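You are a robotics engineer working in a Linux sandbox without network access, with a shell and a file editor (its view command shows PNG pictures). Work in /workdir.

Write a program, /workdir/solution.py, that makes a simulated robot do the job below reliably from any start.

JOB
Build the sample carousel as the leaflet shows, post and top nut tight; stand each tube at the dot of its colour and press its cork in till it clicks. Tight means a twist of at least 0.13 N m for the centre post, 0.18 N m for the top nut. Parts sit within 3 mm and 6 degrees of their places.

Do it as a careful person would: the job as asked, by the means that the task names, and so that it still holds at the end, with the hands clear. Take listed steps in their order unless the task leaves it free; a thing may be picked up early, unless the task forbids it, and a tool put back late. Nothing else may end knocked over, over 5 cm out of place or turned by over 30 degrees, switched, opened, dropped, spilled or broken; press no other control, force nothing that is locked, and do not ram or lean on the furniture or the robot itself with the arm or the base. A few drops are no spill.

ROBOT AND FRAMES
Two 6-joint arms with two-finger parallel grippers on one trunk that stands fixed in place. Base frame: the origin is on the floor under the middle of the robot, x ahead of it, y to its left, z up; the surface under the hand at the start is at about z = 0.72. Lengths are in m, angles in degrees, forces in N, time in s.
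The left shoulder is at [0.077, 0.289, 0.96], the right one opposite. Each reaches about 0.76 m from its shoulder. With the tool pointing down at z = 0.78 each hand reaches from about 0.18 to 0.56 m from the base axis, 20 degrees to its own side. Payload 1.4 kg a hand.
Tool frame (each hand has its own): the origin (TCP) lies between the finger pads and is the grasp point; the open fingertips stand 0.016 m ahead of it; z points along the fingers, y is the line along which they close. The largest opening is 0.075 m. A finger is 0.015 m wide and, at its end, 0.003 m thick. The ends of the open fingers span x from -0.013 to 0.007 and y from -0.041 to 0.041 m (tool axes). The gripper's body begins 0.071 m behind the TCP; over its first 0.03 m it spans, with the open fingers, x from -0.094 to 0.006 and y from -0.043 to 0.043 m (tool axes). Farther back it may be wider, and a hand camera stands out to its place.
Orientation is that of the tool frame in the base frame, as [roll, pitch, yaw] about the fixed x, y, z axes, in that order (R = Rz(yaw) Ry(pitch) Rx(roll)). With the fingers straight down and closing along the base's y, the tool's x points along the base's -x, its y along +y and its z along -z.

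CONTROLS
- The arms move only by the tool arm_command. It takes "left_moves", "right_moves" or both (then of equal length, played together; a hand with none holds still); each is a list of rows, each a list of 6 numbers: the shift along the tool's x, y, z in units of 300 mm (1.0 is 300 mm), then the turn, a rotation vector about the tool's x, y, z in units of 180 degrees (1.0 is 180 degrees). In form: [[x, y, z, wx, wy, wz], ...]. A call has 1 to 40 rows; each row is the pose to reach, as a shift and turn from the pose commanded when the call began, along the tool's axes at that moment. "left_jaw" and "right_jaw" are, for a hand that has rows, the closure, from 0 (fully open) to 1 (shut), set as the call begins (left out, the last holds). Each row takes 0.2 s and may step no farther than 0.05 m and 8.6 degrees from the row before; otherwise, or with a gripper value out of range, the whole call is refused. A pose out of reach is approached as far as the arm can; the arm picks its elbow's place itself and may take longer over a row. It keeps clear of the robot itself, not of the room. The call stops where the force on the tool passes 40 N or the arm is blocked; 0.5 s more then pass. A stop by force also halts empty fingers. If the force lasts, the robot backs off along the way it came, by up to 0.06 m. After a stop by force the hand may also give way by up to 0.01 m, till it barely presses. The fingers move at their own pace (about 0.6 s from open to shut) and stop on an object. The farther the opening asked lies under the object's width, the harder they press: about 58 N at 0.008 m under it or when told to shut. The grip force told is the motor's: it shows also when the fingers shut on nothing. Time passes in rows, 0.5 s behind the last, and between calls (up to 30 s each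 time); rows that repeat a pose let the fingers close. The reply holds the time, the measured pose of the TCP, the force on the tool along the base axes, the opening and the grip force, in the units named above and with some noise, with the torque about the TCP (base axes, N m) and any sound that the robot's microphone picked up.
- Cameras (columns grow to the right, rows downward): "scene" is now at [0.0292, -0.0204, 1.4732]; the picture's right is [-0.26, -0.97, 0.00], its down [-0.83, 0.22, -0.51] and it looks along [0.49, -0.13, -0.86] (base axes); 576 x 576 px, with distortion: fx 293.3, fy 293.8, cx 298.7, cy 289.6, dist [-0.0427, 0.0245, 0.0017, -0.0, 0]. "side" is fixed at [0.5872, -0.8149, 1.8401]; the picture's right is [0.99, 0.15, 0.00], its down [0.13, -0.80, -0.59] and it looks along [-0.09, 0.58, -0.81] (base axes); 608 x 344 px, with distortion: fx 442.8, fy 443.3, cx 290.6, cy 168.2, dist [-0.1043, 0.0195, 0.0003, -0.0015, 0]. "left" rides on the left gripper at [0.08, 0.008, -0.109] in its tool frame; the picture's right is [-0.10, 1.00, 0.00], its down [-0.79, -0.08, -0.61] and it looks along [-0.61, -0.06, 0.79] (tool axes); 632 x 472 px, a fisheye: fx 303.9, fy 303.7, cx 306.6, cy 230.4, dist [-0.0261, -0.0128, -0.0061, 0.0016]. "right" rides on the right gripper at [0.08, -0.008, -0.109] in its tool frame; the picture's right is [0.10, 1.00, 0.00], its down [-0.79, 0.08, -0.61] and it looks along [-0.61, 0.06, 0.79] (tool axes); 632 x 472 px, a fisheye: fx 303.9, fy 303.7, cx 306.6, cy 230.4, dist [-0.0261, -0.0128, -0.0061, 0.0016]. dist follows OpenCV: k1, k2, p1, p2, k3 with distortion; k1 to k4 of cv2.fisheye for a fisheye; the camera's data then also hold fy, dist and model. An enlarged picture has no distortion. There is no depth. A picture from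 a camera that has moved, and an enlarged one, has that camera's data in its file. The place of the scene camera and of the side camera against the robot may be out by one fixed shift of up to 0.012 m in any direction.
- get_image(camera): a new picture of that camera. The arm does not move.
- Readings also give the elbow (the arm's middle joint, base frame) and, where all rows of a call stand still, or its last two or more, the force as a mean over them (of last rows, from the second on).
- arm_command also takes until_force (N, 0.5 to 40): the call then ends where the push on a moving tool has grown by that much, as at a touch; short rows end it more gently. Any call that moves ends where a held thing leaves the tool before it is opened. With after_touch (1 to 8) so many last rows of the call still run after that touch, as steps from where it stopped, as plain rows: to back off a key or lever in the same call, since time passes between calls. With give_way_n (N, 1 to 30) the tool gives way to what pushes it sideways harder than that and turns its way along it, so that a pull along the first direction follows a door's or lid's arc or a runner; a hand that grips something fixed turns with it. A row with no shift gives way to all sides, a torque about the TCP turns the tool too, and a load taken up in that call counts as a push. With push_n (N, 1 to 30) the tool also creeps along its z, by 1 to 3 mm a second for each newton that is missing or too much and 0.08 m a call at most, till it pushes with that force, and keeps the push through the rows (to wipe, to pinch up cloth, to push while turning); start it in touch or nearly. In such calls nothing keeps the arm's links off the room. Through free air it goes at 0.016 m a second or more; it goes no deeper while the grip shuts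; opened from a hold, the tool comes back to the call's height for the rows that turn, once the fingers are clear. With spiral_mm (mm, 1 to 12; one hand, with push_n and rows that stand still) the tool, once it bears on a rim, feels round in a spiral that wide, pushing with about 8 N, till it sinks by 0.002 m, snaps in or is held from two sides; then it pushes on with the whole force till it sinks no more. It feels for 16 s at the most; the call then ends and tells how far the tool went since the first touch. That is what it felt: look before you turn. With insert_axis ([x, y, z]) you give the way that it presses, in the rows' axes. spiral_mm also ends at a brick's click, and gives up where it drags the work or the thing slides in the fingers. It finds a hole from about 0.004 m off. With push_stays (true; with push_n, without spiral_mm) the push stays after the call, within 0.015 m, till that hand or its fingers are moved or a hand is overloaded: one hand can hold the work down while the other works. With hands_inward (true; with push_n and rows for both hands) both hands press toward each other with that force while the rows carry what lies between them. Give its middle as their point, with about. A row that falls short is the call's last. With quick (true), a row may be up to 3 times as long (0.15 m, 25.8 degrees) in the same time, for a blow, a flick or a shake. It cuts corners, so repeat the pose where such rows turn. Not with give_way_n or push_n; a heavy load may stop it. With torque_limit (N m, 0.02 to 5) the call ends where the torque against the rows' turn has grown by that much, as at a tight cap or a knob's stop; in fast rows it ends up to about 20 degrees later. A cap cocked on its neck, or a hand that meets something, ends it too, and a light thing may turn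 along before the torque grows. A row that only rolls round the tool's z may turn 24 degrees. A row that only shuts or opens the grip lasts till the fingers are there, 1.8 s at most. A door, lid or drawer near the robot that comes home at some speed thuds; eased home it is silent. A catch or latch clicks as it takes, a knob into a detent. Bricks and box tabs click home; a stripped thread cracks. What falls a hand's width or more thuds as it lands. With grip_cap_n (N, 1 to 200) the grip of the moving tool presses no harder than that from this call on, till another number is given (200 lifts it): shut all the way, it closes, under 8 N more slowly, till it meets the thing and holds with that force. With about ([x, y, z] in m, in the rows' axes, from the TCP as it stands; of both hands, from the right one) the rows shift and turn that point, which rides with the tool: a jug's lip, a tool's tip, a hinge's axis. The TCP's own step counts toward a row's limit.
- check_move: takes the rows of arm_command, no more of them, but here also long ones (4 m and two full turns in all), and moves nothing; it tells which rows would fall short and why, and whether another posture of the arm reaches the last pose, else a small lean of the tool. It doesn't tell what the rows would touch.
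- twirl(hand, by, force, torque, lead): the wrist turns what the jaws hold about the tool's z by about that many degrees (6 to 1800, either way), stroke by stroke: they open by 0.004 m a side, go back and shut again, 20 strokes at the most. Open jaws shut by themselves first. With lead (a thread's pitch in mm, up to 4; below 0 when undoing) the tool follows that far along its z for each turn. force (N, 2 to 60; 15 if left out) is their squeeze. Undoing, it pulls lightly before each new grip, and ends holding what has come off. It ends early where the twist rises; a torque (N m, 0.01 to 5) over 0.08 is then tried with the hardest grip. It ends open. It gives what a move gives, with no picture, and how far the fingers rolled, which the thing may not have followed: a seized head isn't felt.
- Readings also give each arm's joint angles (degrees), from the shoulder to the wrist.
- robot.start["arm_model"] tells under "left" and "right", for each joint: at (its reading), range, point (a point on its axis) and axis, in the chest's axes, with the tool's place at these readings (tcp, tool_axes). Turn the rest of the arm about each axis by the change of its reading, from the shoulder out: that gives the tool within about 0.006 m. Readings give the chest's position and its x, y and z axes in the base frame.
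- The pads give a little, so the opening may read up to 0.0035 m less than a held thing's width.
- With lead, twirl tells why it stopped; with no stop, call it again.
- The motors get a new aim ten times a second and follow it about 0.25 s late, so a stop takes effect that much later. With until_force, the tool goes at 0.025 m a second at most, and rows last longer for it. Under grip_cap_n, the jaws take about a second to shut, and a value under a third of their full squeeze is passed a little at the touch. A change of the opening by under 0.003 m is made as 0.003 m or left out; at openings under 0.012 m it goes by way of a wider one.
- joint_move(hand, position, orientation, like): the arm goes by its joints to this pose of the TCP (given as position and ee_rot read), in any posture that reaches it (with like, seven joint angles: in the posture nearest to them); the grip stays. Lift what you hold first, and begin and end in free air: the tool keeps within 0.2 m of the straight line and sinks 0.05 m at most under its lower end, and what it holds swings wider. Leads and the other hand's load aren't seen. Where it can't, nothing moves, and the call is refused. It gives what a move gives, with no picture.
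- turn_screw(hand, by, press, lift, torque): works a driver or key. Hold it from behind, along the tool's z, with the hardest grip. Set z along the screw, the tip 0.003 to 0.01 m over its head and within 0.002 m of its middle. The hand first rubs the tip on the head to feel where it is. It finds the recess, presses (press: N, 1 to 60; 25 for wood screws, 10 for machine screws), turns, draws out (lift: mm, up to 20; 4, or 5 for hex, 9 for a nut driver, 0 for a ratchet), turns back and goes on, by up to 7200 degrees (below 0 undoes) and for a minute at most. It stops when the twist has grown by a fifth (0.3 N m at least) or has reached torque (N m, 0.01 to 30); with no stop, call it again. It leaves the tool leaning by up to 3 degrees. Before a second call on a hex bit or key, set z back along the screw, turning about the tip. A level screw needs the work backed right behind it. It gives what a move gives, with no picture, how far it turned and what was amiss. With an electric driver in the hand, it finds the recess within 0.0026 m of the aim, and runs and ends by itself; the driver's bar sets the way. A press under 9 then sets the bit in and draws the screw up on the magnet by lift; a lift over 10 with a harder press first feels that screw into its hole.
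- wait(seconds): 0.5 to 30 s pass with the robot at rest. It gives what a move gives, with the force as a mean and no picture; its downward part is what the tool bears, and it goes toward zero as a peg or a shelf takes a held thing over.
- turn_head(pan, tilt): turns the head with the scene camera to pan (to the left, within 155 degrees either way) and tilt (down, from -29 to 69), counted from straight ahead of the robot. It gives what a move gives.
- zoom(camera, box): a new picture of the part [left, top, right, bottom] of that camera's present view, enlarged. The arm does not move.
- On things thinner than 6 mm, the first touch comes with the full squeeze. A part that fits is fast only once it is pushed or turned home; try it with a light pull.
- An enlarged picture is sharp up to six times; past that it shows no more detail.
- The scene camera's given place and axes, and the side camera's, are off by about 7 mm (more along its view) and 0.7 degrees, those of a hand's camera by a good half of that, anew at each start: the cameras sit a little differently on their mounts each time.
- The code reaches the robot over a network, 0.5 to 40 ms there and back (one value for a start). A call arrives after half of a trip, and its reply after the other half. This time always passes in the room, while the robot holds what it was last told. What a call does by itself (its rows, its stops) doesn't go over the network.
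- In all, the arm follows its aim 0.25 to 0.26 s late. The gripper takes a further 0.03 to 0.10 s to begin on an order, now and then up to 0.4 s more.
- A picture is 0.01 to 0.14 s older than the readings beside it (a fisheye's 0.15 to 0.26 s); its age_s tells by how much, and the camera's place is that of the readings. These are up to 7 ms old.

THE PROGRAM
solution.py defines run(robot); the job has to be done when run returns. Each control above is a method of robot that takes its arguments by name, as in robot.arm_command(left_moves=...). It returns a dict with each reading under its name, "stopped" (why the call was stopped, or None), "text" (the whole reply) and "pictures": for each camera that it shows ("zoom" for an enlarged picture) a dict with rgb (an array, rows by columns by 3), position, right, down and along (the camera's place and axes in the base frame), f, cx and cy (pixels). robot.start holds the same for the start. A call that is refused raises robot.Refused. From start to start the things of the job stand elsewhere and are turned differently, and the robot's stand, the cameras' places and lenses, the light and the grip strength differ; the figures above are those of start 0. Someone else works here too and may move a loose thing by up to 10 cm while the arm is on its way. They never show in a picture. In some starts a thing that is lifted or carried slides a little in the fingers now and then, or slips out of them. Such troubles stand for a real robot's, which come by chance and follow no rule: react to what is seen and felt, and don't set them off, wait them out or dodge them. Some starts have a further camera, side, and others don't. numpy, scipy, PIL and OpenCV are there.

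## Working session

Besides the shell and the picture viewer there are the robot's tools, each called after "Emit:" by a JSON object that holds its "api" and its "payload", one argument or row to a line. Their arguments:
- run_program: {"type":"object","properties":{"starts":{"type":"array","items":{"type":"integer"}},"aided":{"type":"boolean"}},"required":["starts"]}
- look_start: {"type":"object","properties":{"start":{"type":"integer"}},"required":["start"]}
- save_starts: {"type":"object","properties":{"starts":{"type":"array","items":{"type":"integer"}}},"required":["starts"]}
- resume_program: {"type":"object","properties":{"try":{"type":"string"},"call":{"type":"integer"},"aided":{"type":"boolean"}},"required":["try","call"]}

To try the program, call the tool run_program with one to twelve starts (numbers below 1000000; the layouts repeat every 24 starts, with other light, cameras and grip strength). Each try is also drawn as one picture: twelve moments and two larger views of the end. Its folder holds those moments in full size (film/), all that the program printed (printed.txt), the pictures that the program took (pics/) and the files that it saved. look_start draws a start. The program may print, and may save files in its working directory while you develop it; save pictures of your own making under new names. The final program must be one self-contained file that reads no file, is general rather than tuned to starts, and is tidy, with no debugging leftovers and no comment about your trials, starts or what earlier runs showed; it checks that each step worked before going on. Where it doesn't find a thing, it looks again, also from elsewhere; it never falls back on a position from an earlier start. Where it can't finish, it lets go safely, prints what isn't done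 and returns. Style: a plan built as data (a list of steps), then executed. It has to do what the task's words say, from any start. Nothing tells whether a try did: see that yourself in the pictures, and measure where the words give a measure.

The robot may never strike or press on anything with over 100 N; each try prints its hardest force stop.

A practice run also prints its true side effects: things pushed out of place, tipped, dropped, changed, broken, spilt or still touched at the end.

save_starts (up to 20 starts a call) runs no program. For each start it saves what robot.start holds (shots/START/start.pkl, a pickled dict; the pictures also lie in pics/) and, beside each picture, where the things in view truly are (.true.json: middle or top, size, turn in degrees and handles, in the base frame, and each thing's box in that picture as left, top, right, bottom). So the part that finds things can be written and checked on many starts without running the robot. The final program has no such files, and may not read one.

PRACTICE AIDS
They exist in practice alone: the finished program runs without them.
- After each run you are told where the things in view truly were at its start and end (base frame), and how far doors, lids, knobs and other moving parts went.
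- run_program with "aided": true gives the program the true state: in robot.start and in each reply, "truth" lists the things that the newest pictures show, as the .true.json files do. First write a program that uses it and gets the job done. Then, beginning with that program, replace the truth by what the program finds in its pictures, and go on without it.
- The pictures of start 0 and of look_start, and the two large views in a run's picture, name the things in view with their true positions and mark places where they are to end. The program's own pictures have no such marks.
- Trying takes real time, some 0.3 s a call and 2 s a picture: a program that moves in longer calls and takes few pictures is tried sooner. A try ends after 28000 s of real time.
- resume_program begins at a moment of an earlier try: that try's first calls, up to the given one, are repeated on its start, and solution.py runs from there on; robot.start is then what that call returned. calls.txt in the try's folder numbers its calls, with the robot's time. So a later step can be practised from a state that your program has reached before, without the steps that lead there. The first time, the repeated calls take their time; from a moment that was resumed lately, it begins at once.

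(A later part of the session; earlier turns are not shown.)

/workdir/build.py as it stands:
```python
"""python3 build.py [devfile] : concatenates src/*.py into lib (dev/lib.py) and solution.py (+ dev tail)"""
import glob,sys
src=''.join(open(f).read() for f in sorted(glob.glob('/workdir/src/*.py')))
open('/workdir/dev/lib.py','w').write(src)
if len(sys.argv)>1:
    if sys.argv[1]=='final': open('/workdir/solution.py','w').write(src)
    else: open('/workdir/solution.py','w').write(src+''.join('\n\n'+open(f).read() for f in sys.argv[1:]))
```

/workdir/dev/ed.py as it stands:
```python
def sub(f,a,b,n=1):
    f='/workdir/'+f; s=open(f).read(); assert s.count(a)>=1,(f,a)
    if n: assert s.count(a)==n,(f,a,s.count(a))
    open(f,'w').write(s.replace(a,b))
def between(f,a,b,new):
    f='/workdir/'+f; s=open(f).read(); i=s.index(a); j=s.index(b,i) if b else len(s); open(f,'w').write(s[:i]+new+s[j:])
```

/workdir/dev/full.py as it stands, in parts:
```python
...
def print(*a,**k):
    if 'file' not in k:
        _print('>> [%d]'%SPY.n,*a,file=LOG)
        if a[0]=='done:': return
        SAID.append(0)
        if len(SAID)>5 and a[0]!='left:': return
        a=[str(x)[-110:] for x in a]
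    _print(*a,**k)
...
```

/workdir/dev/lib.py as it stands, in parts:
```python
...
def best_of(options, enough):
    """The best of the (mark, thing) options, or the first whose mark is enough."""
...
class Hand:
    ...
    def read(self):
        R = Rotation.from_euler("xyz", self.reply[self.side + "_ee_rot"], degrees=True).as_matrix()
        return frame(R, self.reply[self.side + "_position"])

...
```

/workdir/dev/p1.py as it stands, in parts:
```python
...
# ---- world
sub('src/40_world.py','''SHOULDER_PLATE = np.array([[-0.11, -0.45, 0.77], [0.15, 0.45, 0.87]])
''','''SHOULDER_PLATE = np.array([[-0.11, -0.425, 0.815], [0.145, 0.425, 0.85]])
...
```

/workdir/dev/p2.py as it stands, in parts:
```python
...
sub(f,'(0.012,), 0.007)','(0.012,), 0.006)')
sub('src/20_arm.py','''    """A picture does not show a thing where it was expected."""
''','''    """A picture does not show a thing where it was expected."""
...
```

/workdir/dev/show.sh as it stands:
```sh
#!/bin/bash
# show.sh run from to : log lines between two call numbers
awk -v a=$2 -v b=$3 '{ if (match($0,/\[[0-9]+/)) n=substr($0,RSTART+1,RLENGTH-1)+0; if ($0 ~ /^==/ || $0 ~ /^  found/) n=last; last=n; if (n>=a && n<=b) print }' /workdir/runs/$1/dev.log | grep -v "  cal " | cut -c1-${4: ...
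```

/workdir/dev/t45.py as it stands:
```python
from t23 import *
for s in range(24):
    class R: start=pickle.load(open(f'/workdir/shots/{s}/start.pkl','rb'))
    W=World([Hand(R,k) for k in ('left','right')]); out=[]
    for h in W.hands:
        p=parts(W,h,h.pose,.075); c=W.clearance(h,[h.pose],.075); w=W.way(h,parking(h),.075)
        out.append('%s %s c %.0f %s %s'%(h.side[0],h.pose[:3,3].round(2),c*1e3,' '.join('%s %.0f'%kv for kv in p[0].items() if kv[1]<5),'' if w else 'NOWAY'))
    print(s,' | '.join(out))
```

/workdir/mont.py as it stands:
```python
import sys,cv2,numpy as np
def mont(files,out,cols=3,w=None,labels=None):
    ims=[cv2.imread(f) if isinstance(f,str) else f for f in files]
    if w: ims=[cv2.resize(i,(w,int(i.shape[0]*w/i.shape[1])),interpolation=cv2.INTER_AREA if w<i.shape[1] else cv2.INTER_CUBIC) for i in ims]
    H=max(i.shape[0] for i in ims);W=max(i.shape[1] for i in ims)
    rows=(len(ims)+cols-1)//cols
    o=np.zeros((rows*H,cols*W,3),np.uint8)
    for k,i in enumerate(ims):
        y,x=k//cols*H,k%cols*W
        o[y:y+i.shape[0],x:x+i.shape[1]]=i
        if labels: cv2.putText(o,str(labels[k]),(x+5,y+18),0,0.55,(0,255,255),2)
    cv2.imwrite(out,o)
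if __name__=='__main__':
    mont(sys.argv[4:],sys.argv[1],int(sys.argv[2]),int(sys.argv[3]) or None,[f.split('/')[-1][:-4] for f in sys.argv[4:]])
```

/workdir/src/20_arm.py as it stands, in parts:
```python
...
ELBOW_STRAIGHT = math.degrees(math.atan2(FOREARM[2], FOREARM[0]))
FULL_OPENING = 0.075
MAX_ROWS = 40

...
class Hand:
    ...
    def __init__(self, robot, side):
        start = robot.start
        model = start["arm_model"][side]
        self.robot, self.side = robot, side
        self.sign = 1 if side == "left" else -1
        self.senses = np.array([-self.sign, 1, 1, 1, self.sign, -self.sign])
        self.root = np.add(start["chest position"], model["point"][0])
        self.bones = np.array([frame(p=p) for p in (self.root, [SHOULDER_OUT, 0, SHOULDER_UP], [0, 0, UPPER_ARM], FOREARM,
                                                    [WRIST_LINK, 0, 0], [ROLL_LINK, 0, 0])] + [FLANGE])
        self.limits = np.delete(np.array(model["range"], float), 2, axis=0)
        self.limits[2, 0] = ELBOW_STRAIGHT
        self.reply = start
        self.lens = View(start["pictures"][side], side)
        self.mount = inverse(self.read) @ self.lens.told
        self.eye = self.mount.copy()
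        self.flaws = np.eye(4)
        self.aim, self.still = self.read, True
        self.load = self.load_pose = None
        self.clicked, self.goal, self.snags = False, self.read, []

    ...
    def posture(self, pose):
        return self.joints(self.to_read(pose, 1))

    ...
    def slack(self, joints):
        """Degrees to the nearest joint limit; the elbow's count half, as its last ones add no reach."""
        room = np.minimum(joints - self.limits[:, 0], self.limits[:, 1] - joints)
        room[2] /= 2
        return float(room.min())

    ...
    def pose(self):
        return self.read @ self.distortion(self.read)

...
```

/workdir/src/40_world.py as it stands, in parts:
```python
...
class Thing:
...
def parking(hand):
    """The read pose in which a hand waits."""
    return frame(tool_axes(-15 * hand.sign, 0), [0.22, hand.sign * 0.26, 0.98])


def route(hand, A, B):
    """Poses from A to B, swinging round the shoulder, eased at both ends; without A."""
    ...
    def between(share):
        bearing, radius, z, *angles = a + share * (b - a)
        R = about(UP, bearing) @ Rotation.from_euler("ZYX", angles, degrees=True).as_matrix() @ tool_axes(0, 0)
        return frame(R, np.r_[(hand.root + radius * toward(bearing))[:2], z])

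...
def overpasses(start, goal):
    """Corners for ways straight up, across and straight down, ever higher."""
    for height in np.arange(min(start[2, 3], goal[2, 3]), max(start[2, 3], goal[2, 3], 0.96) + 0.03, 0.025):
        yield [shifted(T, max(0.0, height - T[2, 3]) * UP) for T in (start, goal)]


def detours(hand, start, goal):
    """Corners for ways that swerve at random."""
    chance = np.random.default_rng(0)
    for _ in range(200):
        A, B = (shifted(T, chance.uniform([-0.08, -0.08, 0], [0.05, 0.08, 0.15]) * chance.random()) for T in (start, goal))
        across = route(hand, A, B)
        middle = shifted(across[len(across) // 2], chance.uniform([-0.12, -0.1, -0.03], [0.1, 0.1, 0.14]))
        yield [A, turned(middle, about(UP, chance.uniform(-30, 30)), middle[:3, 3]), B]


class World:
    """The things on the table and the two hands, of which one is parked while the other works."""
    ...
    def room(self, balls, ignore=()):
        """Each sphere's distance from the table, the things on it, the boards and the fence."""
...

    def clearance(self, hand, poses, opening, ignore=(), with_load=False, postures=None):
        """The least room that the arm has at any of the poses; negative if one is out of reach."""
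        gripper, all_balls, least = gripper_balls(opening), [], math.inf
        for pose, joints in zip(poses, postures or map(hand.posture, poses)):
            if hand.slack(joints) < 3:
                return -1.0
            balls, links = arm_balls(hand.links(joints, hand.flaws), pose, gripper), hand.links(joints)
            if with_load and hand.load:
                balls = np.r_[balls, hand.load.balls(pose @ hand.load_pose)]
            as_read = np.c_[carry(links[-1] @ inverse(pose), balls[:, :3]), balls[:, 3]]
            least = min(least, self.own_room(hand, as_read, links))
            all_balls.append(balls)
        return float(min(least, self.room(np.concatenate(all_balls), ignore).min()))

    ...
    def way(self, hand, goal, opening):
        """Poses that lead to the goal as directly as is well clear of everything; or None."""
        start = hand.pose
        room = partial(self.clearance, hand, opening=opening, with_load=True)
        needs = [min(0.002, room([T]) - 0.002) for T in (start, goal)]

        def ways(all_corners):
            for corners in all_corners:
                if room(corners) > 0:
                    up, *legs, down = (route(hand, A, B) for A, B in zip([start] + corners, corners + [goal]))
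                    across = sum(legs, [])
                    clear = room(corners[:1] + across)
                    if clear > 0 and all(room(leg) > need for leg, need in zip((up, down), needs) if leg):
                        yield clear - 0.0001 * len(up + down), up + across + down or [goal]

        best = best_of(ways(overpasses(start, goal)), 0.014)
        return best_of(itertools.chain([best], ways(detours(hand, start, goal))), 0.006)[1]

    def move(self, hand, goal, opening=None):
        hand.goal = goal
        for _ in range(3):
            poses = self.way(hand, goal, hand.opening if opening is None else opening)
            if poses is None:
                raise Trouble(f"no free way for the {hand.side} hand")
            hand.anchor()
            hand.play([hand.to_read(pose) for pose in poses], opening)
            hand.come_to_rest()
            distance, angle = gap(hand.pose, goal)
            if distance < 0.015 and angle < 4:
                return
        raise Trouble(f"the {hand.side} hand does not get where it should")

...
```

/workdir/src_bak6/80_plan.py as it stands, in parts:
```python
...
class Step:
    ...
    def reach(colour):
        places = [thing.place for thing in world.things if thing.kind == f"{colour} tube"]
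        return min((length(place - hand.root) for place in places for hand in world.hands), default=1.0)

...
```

```bash
cd /workdir; for d in runs/028_start* runs/027_start* runs/026_start* runs/025_start*; do python3 - $d <<'EOF'
import re,sys,numpy as np
d=sys.argv[1]
try: L=open(d+'/dev.log').read().split('\n')
except: sys.exit()
last=''
for i,l in enumerate(L):
    if 'moved' in l and ' to [' in l: last=l
    m=re.match(r'  \[(\d+)\] push (\S+) miss \[(.*?)\] turn \[(.*?)\]',l)
    if m:
        t=np.array(m.group(4).split(),float)
        if np.hypot(t[0],t[1])>2 and float(m.group(2))<4: print(d[5:],l.strip()[:100],'|',L[i-1].strip()[:40],'|',last.strip()[:45])
EOF
done | cut -c1-220 | head -60
```

```text
028_start73 [102] push 0 miss [ -6.5  -8.8 -16. ] turn [-1.9  1.7 -0.1] Fz -1.8 Tz 0.05 w 20.9 | [101] closed w 20.9 g 37 | [97] moved right to [380  98 804] off 4.8 mm 
028_start75 [97] push 0 miss [ -7.9  -1.7 -10.3] turn [-0.8  2.2 -0.3] Fz -2.5 Tz 0.03 w 20.7 | [96] closed w 20.7 g 37 | [91] moved right to [ 479 -176  804] off 2.2 
028_start75 [131] push 0 miss [16.8 11.2  8.1] turn [ 3.  -4.4 -0.1] Fz -0.4 Tz 0.03 w 33.0 | [129] let_go | [120] moved right to [465 -12 824] off 3.9 mm
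028_start75 [148] push 0 miss [ 11.3   6.9 -15.4] turn [ 1.8 -2.7 -0. ] Fz -4.9 Tz -0.01 w 64.9 | [145] withdraw right 0.0571 | [120] moved right to [465 -12 824] off 3.9 mm
028_start75 [152] push 0 miss [12.2  7.8 -8.1] turn [ 2.2 -3.2  0.1] Fz -3.9 Tz -0.03 w 73.1 | [149] withdraw right 0.0649 | [120] moved right to [465 -12 824] off 3.9 mm
028_start75 [156] push 0 miss [ 7.7  4.9 -0.7] turn [ 1.6 -2.3  0. ] Fz -2.6 Tz 0.01 w 73.1 | [153] withdraw right 0.0731 | [120] moved right to [465 -12 824] off 3.9 mm
028_start75 [209] push 0 miss [-16.7 -10.5  36. ] turn [-1.3  2.2  0.1] Fz 8.9 Tz 0.05 w 32.6 | [208] fit POST_on_ca 0.61 at [465.5 -13. | [207] moved right to [469 -16 859] off 7.0 mm
028_start75 [213] push 0 miss [16.6  9.   3.9] turn [ 2.3 -4.1 -0.1] Fz -3.2 Tz 0.01 w 40.8 | [212] push 0 miss [-13.6  -7.  -38.3] tu | [207] moved right to [469 -16 859] off 7.0 mm
028_start76 [233] push 0 miss [ -7.    9.1 -15.7] turn [ 2.   1.5 -0. ] Fz -2.1 Tz 0.00 w 20.9 | [232] closed w 20.9 g 34 | [228] moved left to [ 353 -136  805] off 3.3 
028_start78 [116] push 0 miss [  4.8   2.3 -13.8] turn [ 0.9 -2.4  0.2] Fz -3.3 Tz -0.01 w 21.3 | [115] closed w 21.3 g 38 | [108] moved right to [ 280 -190  806] off 3.2
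028_start82 [98] push 0 miss [ -7.   -1.5 -15.6] turn [-0.4  2.2 -0.1] Fz -2.2 Tz 0.02 w 21.3 | [97] closed w 21.3 g 34 | [93] moved right to [ 596 -192  835] off 4.3 
028_start82 [944] push 0 miss [ -5.5  -2.8 -13. ] turn [-1.   1.9  0.1] Fz -0.8 Tz 0.01 w 40.7 | [942] let_go | [922] moved right to [596 -40 867] off 6.4 mm
028_start83 [115] push 0 miss [ -4.8   8.  -17. ] turn [1.8 1.2 0.1] Fz -1.7 Tz 0.00 w 21.1 | [114] closed w 21.1 g 39 | [110] moved left to [ 321 -185  805] off 1.8 
028_start83 [590] push 0 miss [ 7.4 -4.8 33.1] turn [-2.2 -3.7  0. ] Fz -0.3 Tz 0.01 w 24.1 | [589] set_aside | [579] moved left to [595 -33 855] off 1.7 mm 
025_start25 [101] push 0 miss [ -5.3  -7.4 -13.9] turn [-1.8  1.7 -0.2] Fz -4.3 Tz -0.02 w 21.0 | [100] closed w 21.0 g 38 | [96] moved right to [380  97 804] off 5.4 mm 
025_start25 [536] push 0 miss [ -7.2   5.5 -21.9] turn [1.8 2.5 0.1] Fz -0.5 Tz 0.02 w 24.1 | [534] free_hand left 0.0241 | [524] moved left to [488 -23 907] off 6.9 mm 
025_start25 [690] push 0 miss [ -4.5   4.6 -14.6] turn [1.6 2.3 0. ] Fz 0.5 Tz 0.06 w 24.1 | [688] free_hand left 0.0241 | [678] moved left to [438   3 906] off 6.5 mm 
025_start25 [807] push 0 miss [ -2.2  -1.4 -19.9] turn [-1.3  1.8 -0. ] Fz -1.9 Tz 0.05 w 24.1 | [805] free_hand right 0.0241 | [794] moved right to [512  -7 906] off 5.7 mm
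025_start25 [930] push 0 miss [ -4.8   2.7 -16.8] turn [1.2 2.3 0. ] Fz -0.3 Tz -0.04 w 24.1 | [928] free_hand left 0.0241 | [918] moved left to [499  77 907] off 6.9 mm 
025_start25 [1108] push 0 miss [-1.6 -6.4 -8. ] turn [-2.6  0.8 -1.1] Fz -1.6 Tz 0.00 w 26.9 | [1106] free_hand right 0.0269 | [1071] moved right to [467 -23 870] off 1.1 m
025_start26 [116] push 0 miss [ -7.3   9.1 -21.4] turn [2.2 2.  0. ] Fz -2.1 Tz -0.01 w 21.1 | [115] closed w 21.1 g 35 | [111] moved left to [ 453 -182  805] off 6.1 
025_start26 [124] push 1 miss [ 6.  -1.9  2.6] turn [ 0.7 -3.2 -0.6] Fz 2.2 Tz 0.02 w 21.1 | [123] push 4.5 miss [ 7.3 -4.6 21.8] tur | [120] moved left to [386  64 793] off 3.6 mm 
025_start29 [191] push 0 miss [ -7.   -2.  -27.3] turn [-1.   2.8  0.1] Fz 15.6 Tz 0.22 w 33.4 | [190] push 0 miss [ 3.8  0.7 13.5] turn  | [186] moved right to [ 443 -182  860] off 1.5
025_start48 [116] push 0 miss [ -6.1   8.5 -13.8] turn [1.9 1.4 0.1] Fz -2.6 Tz -0.06 w 20.9 | [115] closed w 20.9 g 38 | [110] moved left to [ 317 -102  804] off 5.1 
025_start48 [843] push 0 miss [ -4.4  -2.3 -10.6] turn [-0.6  2.2  0. ] Fz -0.4 Tz -0.01 w 24.2 | [841] free_hand right 0.0242 | [830] moved right to [ 482 -193  907] off 6.9
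025_start48 [943] push 0 miss [ -4.6   4.5 -18.1] turn [ 2.   1.5 -0.1] Fz -0.9 Tz 0.00 w 28.6 | [941] free_hand left 0.0286 | [933] moved left to [ 436 -195  872] off 5.1 
025_start48 [1093] push 0 miss [ -7.3  -2.  -14.5] turn [-0.8  2.3 -0. ] Fz -0.9 Tz 0.02 w 28.6 | [1091] free_hand right 0.0286 | [1073] moved right to [ 502 -153  870] off 2.
025_start48 [1160] push 0 miss [ -6.   -2.2 -13.2] turn [-0.6  2.2 -0. ] Fz 0.6 Tz -0.01 w 28.6 | [1158] free_hand right 0.0286 | [1149] moved right to [ 503 -153  870] off 3.
025_start51 [140] push 0 miss [-21.5 -15.   10.7] turn [-2.5  4.1  0. ] Fz 1.4 Tz 0.00 w 33.1 | [139] fit POST_on_ca 0.61 at [471.3 -10. | [138] moved right to [479  -7 866] off 11.5 m
025_start51 [141] push 0 miss [-15.  -11.6  13. ] turn [-2.1  3.1 -1.1] Fz 6.2 Tz -0.06 w 32.8 | [140] push 0 miss [-21.5 -15.   10.7] tu | [138] moved right to [479  -7 866] off 11.5 m
025_start51 [154] push 0 miss [ 5.4  8.5 -2.6] turn [ 1.5 -1.5  0.6] Fz -0.4 Tz -0.03 w 33.1 | [152] push 0 miss [ 3.5 -1.2 -7.9] turn  | [138] moved right to [479  -7 866] off 11.5 m
025_start51 [162] push 0 miss [10.7 -3.6 -5.7] turn [-0.9 -1.8  0.4] Fz -0.4 Tz -0.02 w 21.1 | [161] push 12 miss [10.7 -4.2 -9. ] turn | [138] moved right to [479  -7 866] off 11.5 m
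025_start51 [164] push 0 miss [ 7.4  8.3 -2.5] turn [ 1.2 -2.1  0.5] Fz 0.0 Tz -0.02 w 32.8 | [162] push 0 miss [10.7 -3.6 -5.7] turn  | [138] moved right to [479  -7 866] off 11.5 m
025_start51 [172] push 0 miss [11.1 -1.3 -5.2] turn [-0.8 -2.6  0.8] Fz 2.1 Tz -0.03 w 21.1 | [171] push 12 miss [10.1 -0.8 -9.1] turn | [138] moved right to [479  -7 866] off 11.5 m
025_start51 [174] push 0 miss [10.8  6.4 -1.2] turn [ 1.2 -2.8  0.4] Fz 0.6 Tz -0.01 w 33.1 | [172] push 0 miss [11.1 -1.3 -5.2] turn  | [138] moved right to [479  -7 866] off 11.5 m
025_start51 [182] push 0 miss [10.7  0.6 -5.3] turn [-0.3 -2.3  0.8] Fz 0.2 Tz 0.04 w 21.1 | [181] push 12 miss [10.7 -0.5 -8.9] turn | [138] moved right to [479  -7 866] off 11.5 m
025_start51 [184] push 0 miss [11.1  5.9 -2.2] turn [ 1.1 -2.8  0.1] Fz 0.4 Tz -0.04 w 33.1 | [182] push 0 miss [10.7  0.6 -5.3] turn  | [138] moved right to [479  -7 866] off 11.5 m
025_start57 [116] push 0 miss [ -6.8  -7.7 -12.9] turn [-1.3  1.8 -0.2] Fz -2.9 Tz 0.01 w 20.9 | [115] closed w 20.9 g 38 | [111] moved right to [417   7 804] off 2.7 mm
025_start57 [504] push 0 miss [19.5  0.5 17.2] turn [ 0.1 -5.  -0.1] Fz 4.4 Tz 0.01 w 35.7 | [503] fit TUBE_recog 0.66 at [396.2 311. | [502] moved left to [398 312 856] off 3.7 mm 
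025_start57 [505] push 0 miss [23.1  0.5 18.6] turn [ 0.1 -6.2 -0.1] Fz 8.6 Tz 0.00 w 35.7 | [504] push 0 miss [19.5  0.5 17.2] turn  | [502] moved left to [398 312 856] off 3.7 mm 
025_start57 [506] push 0 miss [22.2  0.2 13.1] turn [ 0.3 -5.6  0.2] Fz 10.8 Tz -0.03 w 35.7 | [505] push 0 miss [23.1  0.5 18.6] turn  | [502] moved left to [398 312 856] off 3.7 mm 
025_start57 [510] push 0 miss [ -9.1   0.3 -11.9] turn [-0.2  3.3  0.1] Fz -2.7 Tz 0.04 w 43.8 | [507] free_hand left 0.0357 | [502] moved left to [398 312 856] off 3.7 mm 
025_start57 [552] push 0 miss [18.6  0.7 16.3] turn [ 0.1 -5.   0.3] Fz 4.4 Tz 0.04 w 36.0 | [551] fit TUBE_recog 0.63 at [395.8 311. | [550] moved left to [396 311 856] off 0.9 mm 
025_start57 [553] push 0 miss [24.9  0.5 16.7] turn [ 0.1 -6.5 -0.1] Fz 7.1 Tz -0.02 w 36.0 | [552] push 0 miss [18.6  0.7 16.3] turn  | [550] moved left to [396 311 856] off 0.9 mm 
025_start57 [554] push 0 miss [23.9  1.7 13.7] turn [ 0.3 -6.1 -0.3] Fz 10.8 Tz 0.04 w 36.0 | [553] push 0 miss [24.9  0.5 16.7] turn  | [550] moved left to [396 311 856] off 0.9 mm 
025_start57 [558] push 0 miss [ -8.3  -0.5 -11.9] turn [-0.2  3.3 -0. ] Fz -0.6 Tz -0.05 w 43.8 | [555] free_hand left 0.0360 | [550] moved left to [396 311 856] off 0.9 mm 
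```

```bash
cd /workdir; bash dev/show.sh 028_start75 100 120 170; bash dev/show.sh 028_start75 133 160 330 | grep -v withdraw
```

```text
  [100] fit POST_load 0.71 at [ 505.1 -144.2  765.3] moved [ 0.8 -0.7  2.2 -0.5  0.1 -0. ]
 [100] put_down at [ 366 -125  720] axis [0. 0. 1.] az 120
  [102] moved right to [ 363 -119  795] off 5.7 mm 2.5 deg F [ 0.  0. -1.] w 20.7 cpu 0.0
  [103] fit POST_load 0.81 at [ 374.8 -120.4  751.8] moved [-0.   0.1  0.4  0.1 -0.1 -0. ]
  [104] push 0 miss [0.3 0.4 0.4] turn [ 0.1 -0.3  0.4] Fz -0.6 Tz 0.06 w 20.7
  [105] push 4.5 miss [-0.8  0.4  0.2] turn [-0.1  0.5  0. ] Fz 3.3 Tz -0.03 w 20.7
  [106] push 1 miss [0.6 0.1 1.6] turn [-0.   0.2 -0.3] Fz -0.8 Tz -0.01 w 20.7
 [106] let_go 
  [108] push 0 miss [-1.4 -1.4 -1.8] turn [-0.8  0.   0.2] Fz 1.5 Tz 0.03 w 33.0
 [108] pick post at [ 367 -125  720] axis [-0. -0.  1.]: right lean 8 az 89 mark 15
  [110] moved right to [ 366 -125  836] off 2.3 mm 0.3 deg F [ 1.  1. -0.] w 33.0 cpu 0.0
  [111] fit POST_recog 0.68 at [ 370.7 -120.7  719.9] moved [-1.6  5.3 -0.1  0.  -0.  -0. ]
  [112] push 0 miss [2.2 0.4 3.3] turn [ 0.4 -0.7  0. ] Fz 1.9 Tz 0.01 w 33.0
  [113] push 0 miss [-0.2 -0.7 -0.9] turn [-0.  -0.  -0.1] Fz 1.7 Tz 0.00 w 33.0
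  [114] closed w 21.1 g 36
  [115] push 0 miss [-3.5 -2.4 -6.9] turn [-0.4  0.7 -0.1] Fz -2.7 Tz -0.01 w 21.1
  [117] fit POST_load 0.74 at [ 365.5 -123.9  752.2] moved [-0.5 -1.6 -0.4  0.1  0.2  0. ]
  [120] moved right to [465 -12 824] off 3.9 mm 0.2 deg F [-6. -4. -2.] w 21.1 cpu 0.0
  [133 wait] !! {'stopped': 'stopped (right hand): the force on the tool passed its limit at 40 N (the readings are from after the stop); the commanded pose is now the measured one', 'stopped (right hand)': 'the force on the tool passed its limit at 40 N (the readings are from after the stop); the commanded pose is now the measu
== trouble: call 133, t 184, real 371, cpu 32
>> [133] trouble with 'stand the post on the base's stud': the right hand: stopped (right hand): the force on the tool passed its limit at 40 N (the readings are from after the stop); the commanded pose is now the measured one
  [136] push 0 miss [  1.7   1.1 -19.7] turn [ 0.  -0.1  0. ] Fz -8.0 Tz 0.01 w 41.1
  [137 arm_command] !! {'stopped': 'stopped in row 2 (right hand): the force on the tool passed its limit at 40 N (the readings are from after the stop); the commanded pose is now the measured one', 'right hand out of reach, approached as far as the arm can': "row 2 (row 2: the arm can't take that pose from this posture; short b
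>> [137] trouble with 'stand the post on the base's stud': the right hand: stopped in row 2 (right hand): the force on the tool passed its limit at 40 N (the readings are from after the stop); the commanded pose is now the measured one
  [140] push 0 miss [ -3.1  -0.3 -27. ] turn [-0.6  0.9  0.2] Fz -6.5 Tz 0.04 w 49.0
  [141 arm_command] !! {'stopped': 'stopped in row 1 (right hand): the force on the tool passed its limit at 40 N (the readings are from after the stop); the commanded pose is now the measured one', 'stopped in row 1 (right hand)': 'the force on the tool passed its limit at 40 N (the readings are from after the stop); the comman
>> [141] trouble with 'stand the post on the base's stud': the right hand: stopped in row 1 (right hand): the force on the tool passed its limit at 40 N (the readings are from after the stop); the commanded pose is now the measured one
  [144] push 0 miss [  6.7   4.2 -25.8] turn [ 0.7 -1.1 -0.1] Fz -5.2 Tz 0.00 w 57.1
  [145 arm_command] !! {'stopped': 'stopped in row 3 (right hand): the force on the tool passed its limit at 40 N (the readings are from after the stop); the commanded pose is now the measured one', 'right hand out of reach, approached as far as the arm can': 'row 3 (row 3: joint 4 at its end (1 is at the shoulder); short by 0.0
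>> [145] trouble with 'stand the post on the base's stud': the right hand: stopped in row 3 (right hand): the force on the tool passed its limit at 40 N (the readings are from after the stop); the commanded pose is now the measured one
  [148] push 0 miss [ 11.3   6.9 -15.4] turn [ 1.8 -2.7 -0. ] Fz -4.9 Tz -0.01 w 64.9
  [149 arm_command] !! {'stopped': 'stopped in row 2 (right hand): the force on the tool passed its limit at 40 N (the readings are from after the stop); the commanded pose is now the measured one', 'right hand out of reach, approached as far as the arm can': 'row 2 (row 2: joint 4 at its end (1 is at the shoulder); short by 0.0
>> [149] trouble with 'stand the post on the base's stud': the right hand: stopped in row 2 (right hand): the force on the tool passed its limit at 40 N (the readings are from after the stop); the commanded pose is now the measured one
  [152] push 0 miss [12.2  7.8 -8.1] turn [ 2.2 -3.2  0.1] Fz -3.9 Tz -0.03 w 73.1
  [153 arm_command] !! {'stopped': 'stopped in row 2 (right hand): the force on the tool passed its limit at 40 N (the readings are from after the stop); the commanded pose is now the measured one', 'right hand out of reach, approached as far as the arm can': 'row 2 (row 2: joint 4 at its end (1 is at the shoulder); short by 0.0
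>> [153] trouble with 'stand the post on the base's stud': the right hand: stopped in row 2 (right hand): the force on the tool passed its limit at 40 N (the readings are from after the stop); the commanded pose is now the measured one
  [156] push 0 miss [ 7.7  4.9 -0.7] turn [ 1.6 -2.3  0. ] Fz -2.6 Tz 0.01 w 73.1
```

```bash
cd /workdir; cp -r src src_bak8; cat > /tmp/e1.py <<'EOF'
import sys; sys.path.insert(0,'/workdir/dev')
from ed import *
sub('src/20_arm.py','''FULL_OPENING = 0.075
''','''ELBOW_LEAST = 31  # any straighter, and the aim of the sagging arm is out of reach
FULL_OPENING = 0.075
''')
sub('src/20_arm.py','self.limits[2, 0] = ELBOW_STRAIGHT','self.limits[2, 0] = ELBOW_LEAST')
sub('src/40_world.py','''    def clearance(self, hand, poses, opening, ignore=(), with_load=False, postures=None):
        """The least room that the arm has at any of the poses; negative if one is out of reach."""''','''    def clearance(self, hand, poses, opening, ignore=(), with_load=False, postures=None, slack=3.0):
        """The least room that the arm has at any of the poses; negative if one leaves its joints too little slack."""''')
sub('src/40_world.py','if hand.slack(joints) < 3:','if hand.slack(joints) < slack:')
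between('src/40_world.py','''        needs = [min(0.002''','''    def move(''','''
        def no_worse_than(end):
            """A test of the leg next to one end of the way, where room may be short."""
            room_there = partial(room, slack=min(3.0, hand.slack(hand.posture(end)) - 1))
            need = min(0.002, room_there([end]) - 0.002)
            return lambda leg: not leg or room_there(leg) > need

        def ways(all_corners):
            for corners in all_corners:
                if room(corners) > 0:
                    up, *legs, down = (route(hand, A, B) for A, B in zip([start] + corners, corners + [goal]))
                    across = sum(legs, [])
                    clear = room(corners[:1] + across)
                    if clear > 0 and leaves(up) and arrives(down):
                        yield clear - 0.0001 * len(up + down), up + across + down or [goal]

        if room([goal], slack=0) < -0.01:
            return None
        leaves, arrives = no_worse_than(start), no_worse_than(goal)
        best = best_of(ways(overpasses(start, goal)), 0.014)
        return best_of(itertools.chain([best], ways(detours(hand, start, goal))), 0.006)[1]

''')
sub('src/40_world.py','''    """Corners for ways that swerve at random."""''','''    """Corners for ways that swerve at random, and at last for those that begin with a return to the parking pose."""''')
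sub('src/40_world.py','''middle[:3, 3]), B]
''','''middle[:3, 3]), B]
    for corners in overpasses(parking(hand), goal):
        yield corners
''')
sub('src/40_world.py','''    for corners in overpasses(parking(hand), goal):
        yield corners
''','''    yield from overpasses(parking(hand), goal)
''')
EOF
python3 /tmp/e1.py; python3 build.py; cd dev; time python3 t45.py
```

```text
0 l [0.31 0.11 0.94] c 48   | r [ 0.29 -0.17  1.02] c -1000 slack 1 
1 l [0.33 0.26 0.99] c 30   | r [ 0.27 -0.03  0.94] c 48  
2 l [0.3  0.14 1.01] c 52 slack 3  | r [ 0.37 -0.14  0.94] c 47  
3 l [0.3  0.16 0.98] c 52   | r [ 0.32 -0.09  0.94] c 48  
4 l [0.32 0.23 0.99] c 52   | r [ 0.32 -0.09  0.94] c 47  
5 l [0.28 0.43 1.02] c -137 slack 3 fence -137  | r [ 0.29 -0.17  1.  ] c 52  
6 l [0.29 0.17 1.  ] c 52   | r [ 0.3  -0.14  1.  ] c 52 slack 5 
7 l [0.35 0.19 0.94] c 48   | r [ 0.31 -0.13  1.01] c 52 slack 4 
8 l [0.34 0.19 0.94] c 47   | r [ 0.32 -0.09  0.94] c 48  
9 l [0.25 0.3  1.01] c -12 fence -12  | r [0.27 0.01 0.94] c 37  
10 l [0.34 0.2  0.94] c 47   | r [ 0.3  -0.14  1.  ] c 52  
11 l [0.28 0.44 0.99] c -149 fence -149  | r [ 0.36 -0.17  0.94] c 47  
12 l [0.3  0.16 1.  ] c 52   | r [ 0.26 -0.08  1.  ] c 52  
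13 l [0.34 0.2  0.94] c 48   | r [ 0.36 -0.16  0.94] c 47  
14 l [0.34 0.19 0.94] c 48   | r [ 0.26 -0.08  1.01] c 52 slack 4 
15 l [0.31 0.12 1.  ] c 52 slack 5  | r [ 0.27 -0.07  1.  ] c 52  
16 l [0.31 0.24 1.01] c 52 slack 4  | r [ 0.27 -0.04  0.98] c 52  
17 l [0.27 0.45 1.02] c -154 slack 4 fence -154  | r [ 0.28 -0.18  1.01] c 52 slack 5 
18 l [0.35 0.5  0.94] c -205 fence -205  | r [ 0.39 -0.22  0.94] c 47  
19 l [0.28 0.18 1.01] c 52 slack 5  | r [ 0.37 -0.14  0.94] c 48  
20 l [0.36 0.16 0.94] c 47   | r [ 0.31 -0.12  0.97] c 52  
21 l [0.29 0.16 0.98] c 52   | r [ 0.31 -0.11  1.  ] c 52 slack 4 
22 l [0.31 0.12 0.98] c 52   | r [ 0.32 -0.1   0.94] c 47  
23 l [0.32 0.1  0.94] c 47   | r [ 0.3  -0.15  1.02] c -1000 slack 2 
real	0m4.057s
user	0m4.148s
sys	0m0.085s
```

```bash
cd /workdir/dev; nproc; (WHY=1 python3 t22.py $(seq 100 111) > /tmp/a1.txt 2>&1 &  WHY=1 python3 t22.py $(seq 112 123) > /tmp/a2.txt 2>&1; wait); cat /tmp/a1.txt /tmp/a2.txt | cut -c1-330
```

```text
2
100 pos r-110:8~l-44:10>r24:16 [r8 200] dis r0:14 nut r8:18 [r8 200] pur r56:10>r16:13 pin l40:13 yel l48:15>l40:12 blu r56:10>r24:14 gre r56:9>r16:15 red l68:11>r16:15 ora l68:11>r24:12 l32:13 r32:13 r16:14 r24:13 r40:10 r24:13 r24:13 behind -45 25s
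101 pos r-44:10>l16:16 [l24 160] dis r24:14 nut l16:15 [l24 140] pin l16:15 yel l32:13 pur l32:13 blu l32:13 gre l40:12 red l60:12>l32:10 ora l72:7>l40:13 l24:14 l32:13 l32:12 l32:12 l24:14 l16:14 l16:13 behind -45 17s
102 pos r-44:9>r24:18 [r32 140] dis r24:17 nut r24:18 [r40 140] pur r68:10>r40:11 yel l40:13 pin r24:14 ora l40:6 red l72:10>r24:14 gre l32:13 blu l40:12 l32:13 r16:13 r24:14 r32:13 r40:12 l32:13 r24:14 behind 0 13s
103 pos r-44:9>r24:18 [l24 160] dis r16:16 nut r16:15 [l24 140] yel l24:14 pur l40:12 pin l16:15 ora l40:10 red l32:13 blu l24:14 gre l32:13 l16:15 l24:14 r24:14 r32:13 r32:13 l16:14 r24:14 behind 0 11s
104 pos r-92:8~l-52:8>l16:18 [r8 200] dis r-8:16>r0:11 nut l16:17 [r8 200] pin l16:15 pur l32:13 yel l24:14 blu l32:13 gre l32:13 red l40:12 ora l56:12>r32:10 l16:14 l16:14 l24:14 l32:13 l32:12 l24:14 l24:14 behind -45 33s
105 pos r-52:4>r8:18 [r8 200] dis r-16:17>r0:15 nut r0:15 [r8 200] pur r48:10>r16:13 yel r32:13 pin l40:13 blu r40:7 gre l40:12 red r48:10>r16:15 ora l64:11>r16:12 r16:14 r16:14 r16:14 r24:13 r32:12 r16:14 r16:14 behind -45 25s
106 pos r110:8~r60:7>r8:18 [r8 200] dis r8:16 nut r8:18 [r8 200] ora l32:12 pur l32:11 yel r16:15 pin l16:15 red l32:13 gre l32:13 blu l32:13 l8:12 l24:14 r32:13 r16:14 r32:13 l16:14 r16:14 behind 0 40s
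107 pos r-68:6~r-52:7>r8:18 [r8 200] dis r8:17 nut r8:18 [r8 200] yel l24:14 pur l32:13 pin l16:15 ora l32:12 gre l24:14 blu l24:14 red l32:13 l16:14 r8:12 r16:14 r16:14 l40:12 l40:13 r40:12 behind 0 38s
108 pos l-52:7>l24:16 [r8 200] dis r0:7 nut r16:18 [r8 200] pur l40:12 yel l24:14 pin l32:14 blu l40:12 gre l68:10>r16:15 ora l68:10>r32:10 red l68:10>r16:15 l16:14 l24:14 r16:13 l40:13 r40:12 r32:13 l24:14 behind -45 23s
109 room l0:10 pos r-44:9>l0:15 [l8 200] dis l16:16 nut l0:15 [l8 200] pin l16:15 yel l16:15 blu l24:14 gre l24:14 pur l24:14 ora l24:14 red l24:14 l16:15 l-24:12>l24:14 l8:14 l0:8 l32:11 l16:14 l16:13 behind 0 21s
110 pos r32:17 [r32 140] dis r24:17 nut r24:18 [r40 140] pur r56:14>r40:11 yel l40:13 pin l32:13 red l68:10>r24:14 ora l40:6 gre l32:13 blu l40:12 r24:14 r16:13 r24:14 r32:13 r40:12 l32:13 r24:14 behind 0 11s
111 pos r92:9~r60:8>l40:16 [r8 200] dis r8:15 nut r8:18 [r8 200] pur l72:9>r24:13 pin l40:13 ora l72:9>r24:12 blu r40:8 yel l40:13 gre r48:10>r16:15 red l64:7>r16:15 l32:13 r16:14 r16:14 r24:13 r40:12 r16:14 r16:14 behind -45 36s
112 pos r-52:9>r16:18 [r8 200] dis r8:14 nut r16:18 [r8 200] pin l32:13 yel l32:14 pur l40:12 blu l40:12 gre l72:10>r16:15 red l72:10>r16:15 ora l72:10>r32:10 l16:14 l24:14 l32:13 l40:13 r40:12 l32:13 l24:14 behind -45 17s
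113 pos r-44:10>r24:18 [r32 140] dis r24:17 nut r24:18 [r40 140] yel l40:13 pin r32:13 pur l40:14>r40:11 red l24:18>r40:12 gre l32:13 ora l40:6 blu l40:12 r24:14 r16:13 r24:14 r32:13 r40:12 l32:13 r24:14 behind 0 13s
114 pos r-44:9>r16:16 [l24 160] dis r16:16 nut r16:15 [l24 140] pur l40:12 yel l24:14 pin l16:15 ora l32:13 red l32:13 gre l24:14 blu l24:14 l16:15 l24:14 r16:14 r32:13 r32:13 l24:14 r24:14 behind 0 11s
115 pos r24:18 [r32 140] dis r24:17 nut r24:18 [r40 140] yel r24:14 ora l40:6 pin l32:13 pur l64:12>r32:11 red l40:2 gre l32:13 blu l40:12 l32:13 l40:13 r24:14 r32:13 r40:12 l32:13 r24:14 behind 0 10s
116 pos r110:11~l-52:8>l16:18 [l16 160] dis l40:8 nut l16:17 [l24 160] pin l16:15 blu l32:13 yel l32:13 gre l40:13 ora l40:10 red l56:12>r16:15 pur l48:13>r40:10 l16:14 l16:14 l24:14 l32:13 l32:12 l24:13 l16:14 behind -45 34s
117 pos r-92:9~l-44:9>r16:18 [r8 200] dis r0:13 nut r24:18 [r8 200] yel l40:12 pur l60:12>r16:13 pin l40:13 blu r40:10 gre l64:11>l32:14 red l60:13>l40:9 ora l68:11>r24:11 l32:13 r16:14 r16:14 r24:13 r32:12 r24:13 r16:14 behind -45 25s
118 pos r16:16 [r8 200] dis r8:15 nut r8:18 [r8 200] pur r48:10>r16:13 blu r40:2 pin l40:13 yel l40:12 red l68:10>r16:15 gre l64:9>r16:15 ora l72:9>r24:11 l32:13 r16:14 r24:13 r24:13 r32:12 r24:13 r16:14 behind -45 17s
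119 pos r84:10~l-52:9>r16:18 [r8 200] dis r8:13 nut r16:15 [r16 170] pin l24:14 yel l24:14 pur l40:12 blu l40:12 gre l40:11 red l72:10>r16:15 ora l72:10>r32:10 l16:14 l24:14 l32:13 l40:12 r40:12 l32:13 l24:14 behind -45 31s
120 pos l-44:9>r24:18 [r40 140] dis r24:17 nut r24:17 [r40 140] yel l32:13 pur l40:10 pin l24:14 ora l40:8 red l40:6 gre l24:14 blu l32:13 r24:14 l32:13 r24:14 r32:13 r40:12 l32:13 r32:13 behind 0 15s
121 pos r-52:8>r24:18 [r32 140] dis r24:17 nut r32:17 [r40 140] pin r24:14 pur r56:14>r40:11 yel l40:13 ora l40:6 red l72:9>r24:14 gre l32:13 blu l40:12 l32:13 r24:13 r24:14 r32:13 r40:12 l32:13 r24:14 behind 0 21s
122 pos r-52:10>r24:18 [r32 140] dis r24:17 nut r24:18 [r40 140] pur r72:10>r40:11 yel l40:13 pin r32:13 ora l40:6 red l72:10>r24:14 gre l32:13 blu l40:12 l32:13 r16:13 r24:14 r32:13 r40:12 l32:13 r24:14 behind 0 15s
123 pos r-52:5>r8:18 [r8 200] dis r8:16 nut r8:16 [r8 200] pin r24:14 yel l40:12 pur l68:11>r16:13 blu r40:10 gre r48:9>r16:15 red l68:11>r16:15 ora l72:6>r24:11 l32:13 r24:14 r16:14 r24:13 r40:12 r40:12 l32:12 behind -45 25s
```

```bash
cd /workdir/dev; (FLIP=180 WHY=1 python3 t22.py $(seq 100 111) > /tmp/a1.txt 2>&1 &  FLIP=180 WHY=1 python3 t22.py $(seq 112 123) > /tmp/a2.txt 2>&1; wait); cat /tmp/a1.txt /tmp/a2.txt | cut -c1-80; grep -c "FAIL\|NOWAY\|LOOP\|TROUBLE" /tmp/a1.txt /tmp/a2.txt
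```

```text
100 pos r72:8~r-52:9>r8:18 [r8 200] dis r0:14 nut r8:18 [r8 200] pur r60:9>r16:1
101 pos l-52:6>l16:16 [l24 160] dis r24:14 nut l16:15 [l24 140] pin l16:15 yel l
102 pos r76:10~l-52:6>r24:18 [r32 140] dis r24:17 nut r24:18 [r40 140] pur r68:1
103 pos r110:11~l-44:9>l16:16 [l24 160] dis r16:16 nut r16:15 [l24 140] yel l24:
104 pos l-52:8>l16:18 [r8 200] dis r-8:16>r0:11 nut l16:17 [r8 200] pin l16:15 p
105 pos r72:12~l-44:10>r8:18 [r8 200] dis r-16:17>r0:15 nut r0:15 [r8 200] pur r
106 pos r-44:9>r8:18 [r8 200] dis r8:16 nut r8:18 [r8 200] ora l32:12 pur l32:11
107 pos r-52:6>r8:18 [r8 200] dis r8:17 nut r8:18 [r8 200] yel l24:14 pur l32:13
108 pos r110:6~l-52:6>l24:16 [r8 200] dis r0:7 nut r16:18 [r8 200] pur l40:12 ye
109 room l0:10 pos r120:9~l-52:7>l8:18 [l8 200] dis l16:16 nut l0:15 [l8 200] pi
110 pos r32:17 [r32 140] dis r24:17 nut r24:18 [r40 140] pur r56:14>r40:11 yel l
111 pos r60:9>l40:16 [r8 200] dis r8:15 nut r8:18 [r8 200] pur l72:9>r24:13 pin 
112 pos r110:11~l-52:6>l24:17 [r8 200] dis r8:14 nut r16:18 [r8 200] pin l32:13 
113 pos r100:9~l-52:6>r24:18 [r32 140] dis r24:17 nut r24:18 [r40 140] yel l40:1
114 pos r100:8~l-52:6>l16:16 [l24 160] dis r16:16 nut r16:15 [l24 140] pur l40:1
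115 pos r24:18 [r32 140] dis r24:17 nut r24:18 [r40 140] yel r24:14 ora l40:6 pi
116 pos l-52:10>l16:18 [l16 160] dis l40:8 nut l16:17 [l24 160] pin l16:15 blu l
117 pos r72:8~r-52:9>r8:18 [r8 200] dis r0:13 nut r24:18 [r8 200] yel l40:12 pur
118 pos r16:16 [r8 200] dis r8:15 nut r8:18 [r8 200] pur r48:10>r16:13 blu r40:2
119 pos l-44:10>l24:18 [r8 200] dis r8:13 nut r16:15 [r16 170] pin l24:14 yel l2
120 pos r60:10>r24:18 [r40 140] dis r24:17 nut r24:17 [r40 140] yel l32:13 pur l
121 pos r68:11~l-52:6>r24:15 [r32 140] dis r24:17 nut r32:17 [r40 140] pin r24:1
122 pos r92:8~r-52:8>r24:18 [r32 140] dis r24:17 nut r24:18 [r40 140] pur r72:10
123 pos l-44:10>l40:16 [r8 200] dis r8:16 nut r8:16 [r8 200] pin r24:14 yel l40:
/tmp/a1.txt:0
/tmp/a2.txt:0
```

```bash
cd /workdir; bash dev/show.sh 028_start73 700 708 150; bash dev/show.sh 028_start73 845 853 150; python3 mont.py /tmp/m.png 2 600 runs/028_start73/ov/0705_CORK_recog.jpg runs/028_start73/ov/0851_STACK_fits.jpg
```

```text
  [700] push 0 miss [-2.1  0.6 -6.8] turn [0.2 0.4 0. ] Fz -1.2 Tz 0.01 w 36.1
  [702] fit STACK_fits 0.76 at [494.2  20.5 717. ] moved [-0.9  1.2  1.5  0.2  0.1  0. ]
  [702] fit TUBE_on_ca 0.38 at [515.5  67.9 726.8] moved [-0.   0.1 -0.5  0.3 -0.7  0. ]
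>> [702] done: stand the orange tube at its dot
== presse green tube: call 702, t 1094, real 1905, cpu 64
 [702] pick cork at [531 308 720] axis [-0.   -0.01  1.  ]: left lean 16 az -1 mark 15
  [704] moved left to [530 308 781] off 6.7 mm 0.9 deg F [ 0. -0.  0.] w 41.0 cpu 0.1
  [705] fit CORK_recog 0.01 at [533.1 311.8 720. ] moved [ 1.9  4.   0.  -0.   0.   0. ]
  [706] fit CORK_recog 0.02 at [555.6 312.9 720.4] moved [24.4  5.1  0.3 -0.   0.   0. ]
== trouble: call 706, t 1099, real 1913, cpu 65
>> [706] trouble with 'press a cork into the green tube': the cork is not seen where it should be
 [706] withdraw left 0.0410
  [845] push 0 miss [-0.4 -1.5 -3.9] turn [-0.3  0.2 -0.1] Fz -0.8 Tz 0.02 w 28.5
  [847] fit CORK_load 0.67 at [342.5 156.7 760.5] moved [-0.8 -1.4  1.8  0.6 -0.1 -0. ]
  [849] moved right to [543  34 870] off 5.0 mm 0.5 deg F [0. 0. 0.] w 28.5 cpu 0.1
  [850] fit CORK_load 0.60 at [543.6  35.2 851.7] moved [-0.1 -0.2  0.1 -0.  -0.   0. ]
  [851] fit STACK_fits 0.28 at [496.6  16.7 718.2] moved [ 0.   3.7  1.2 -0.  -0.2  0.2]
  [851] fit STACK_fits 0.28 at [496.6  16.7 718.2] moved [-1.5  3.4  1.2  0.  -0.2 24.2]
  [851] fit STACK_fits 0.32 at [496.7  17.1 717.8] moved [-1.7  3.1  0.8  0.  -0.2 24.4]
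== trouble: call 851, t 1307, real 2239, cpu 109
>> [851] trouble with 'press a cork into the purple tube': the base is not seen where it should be
 [851] withdraw left 0.0749
 [851] withdraw right 0.0285
 [852] set_aside 
  [853] push 0 miss [0.5 0.5 1.3] turn [ 0.2 -0.3 -0. ] Fz -1.0 Tz -0.01 w 28.5
 [853] put_down at [ 348 -128  720] axis [0. 0. 1.] az 30
```

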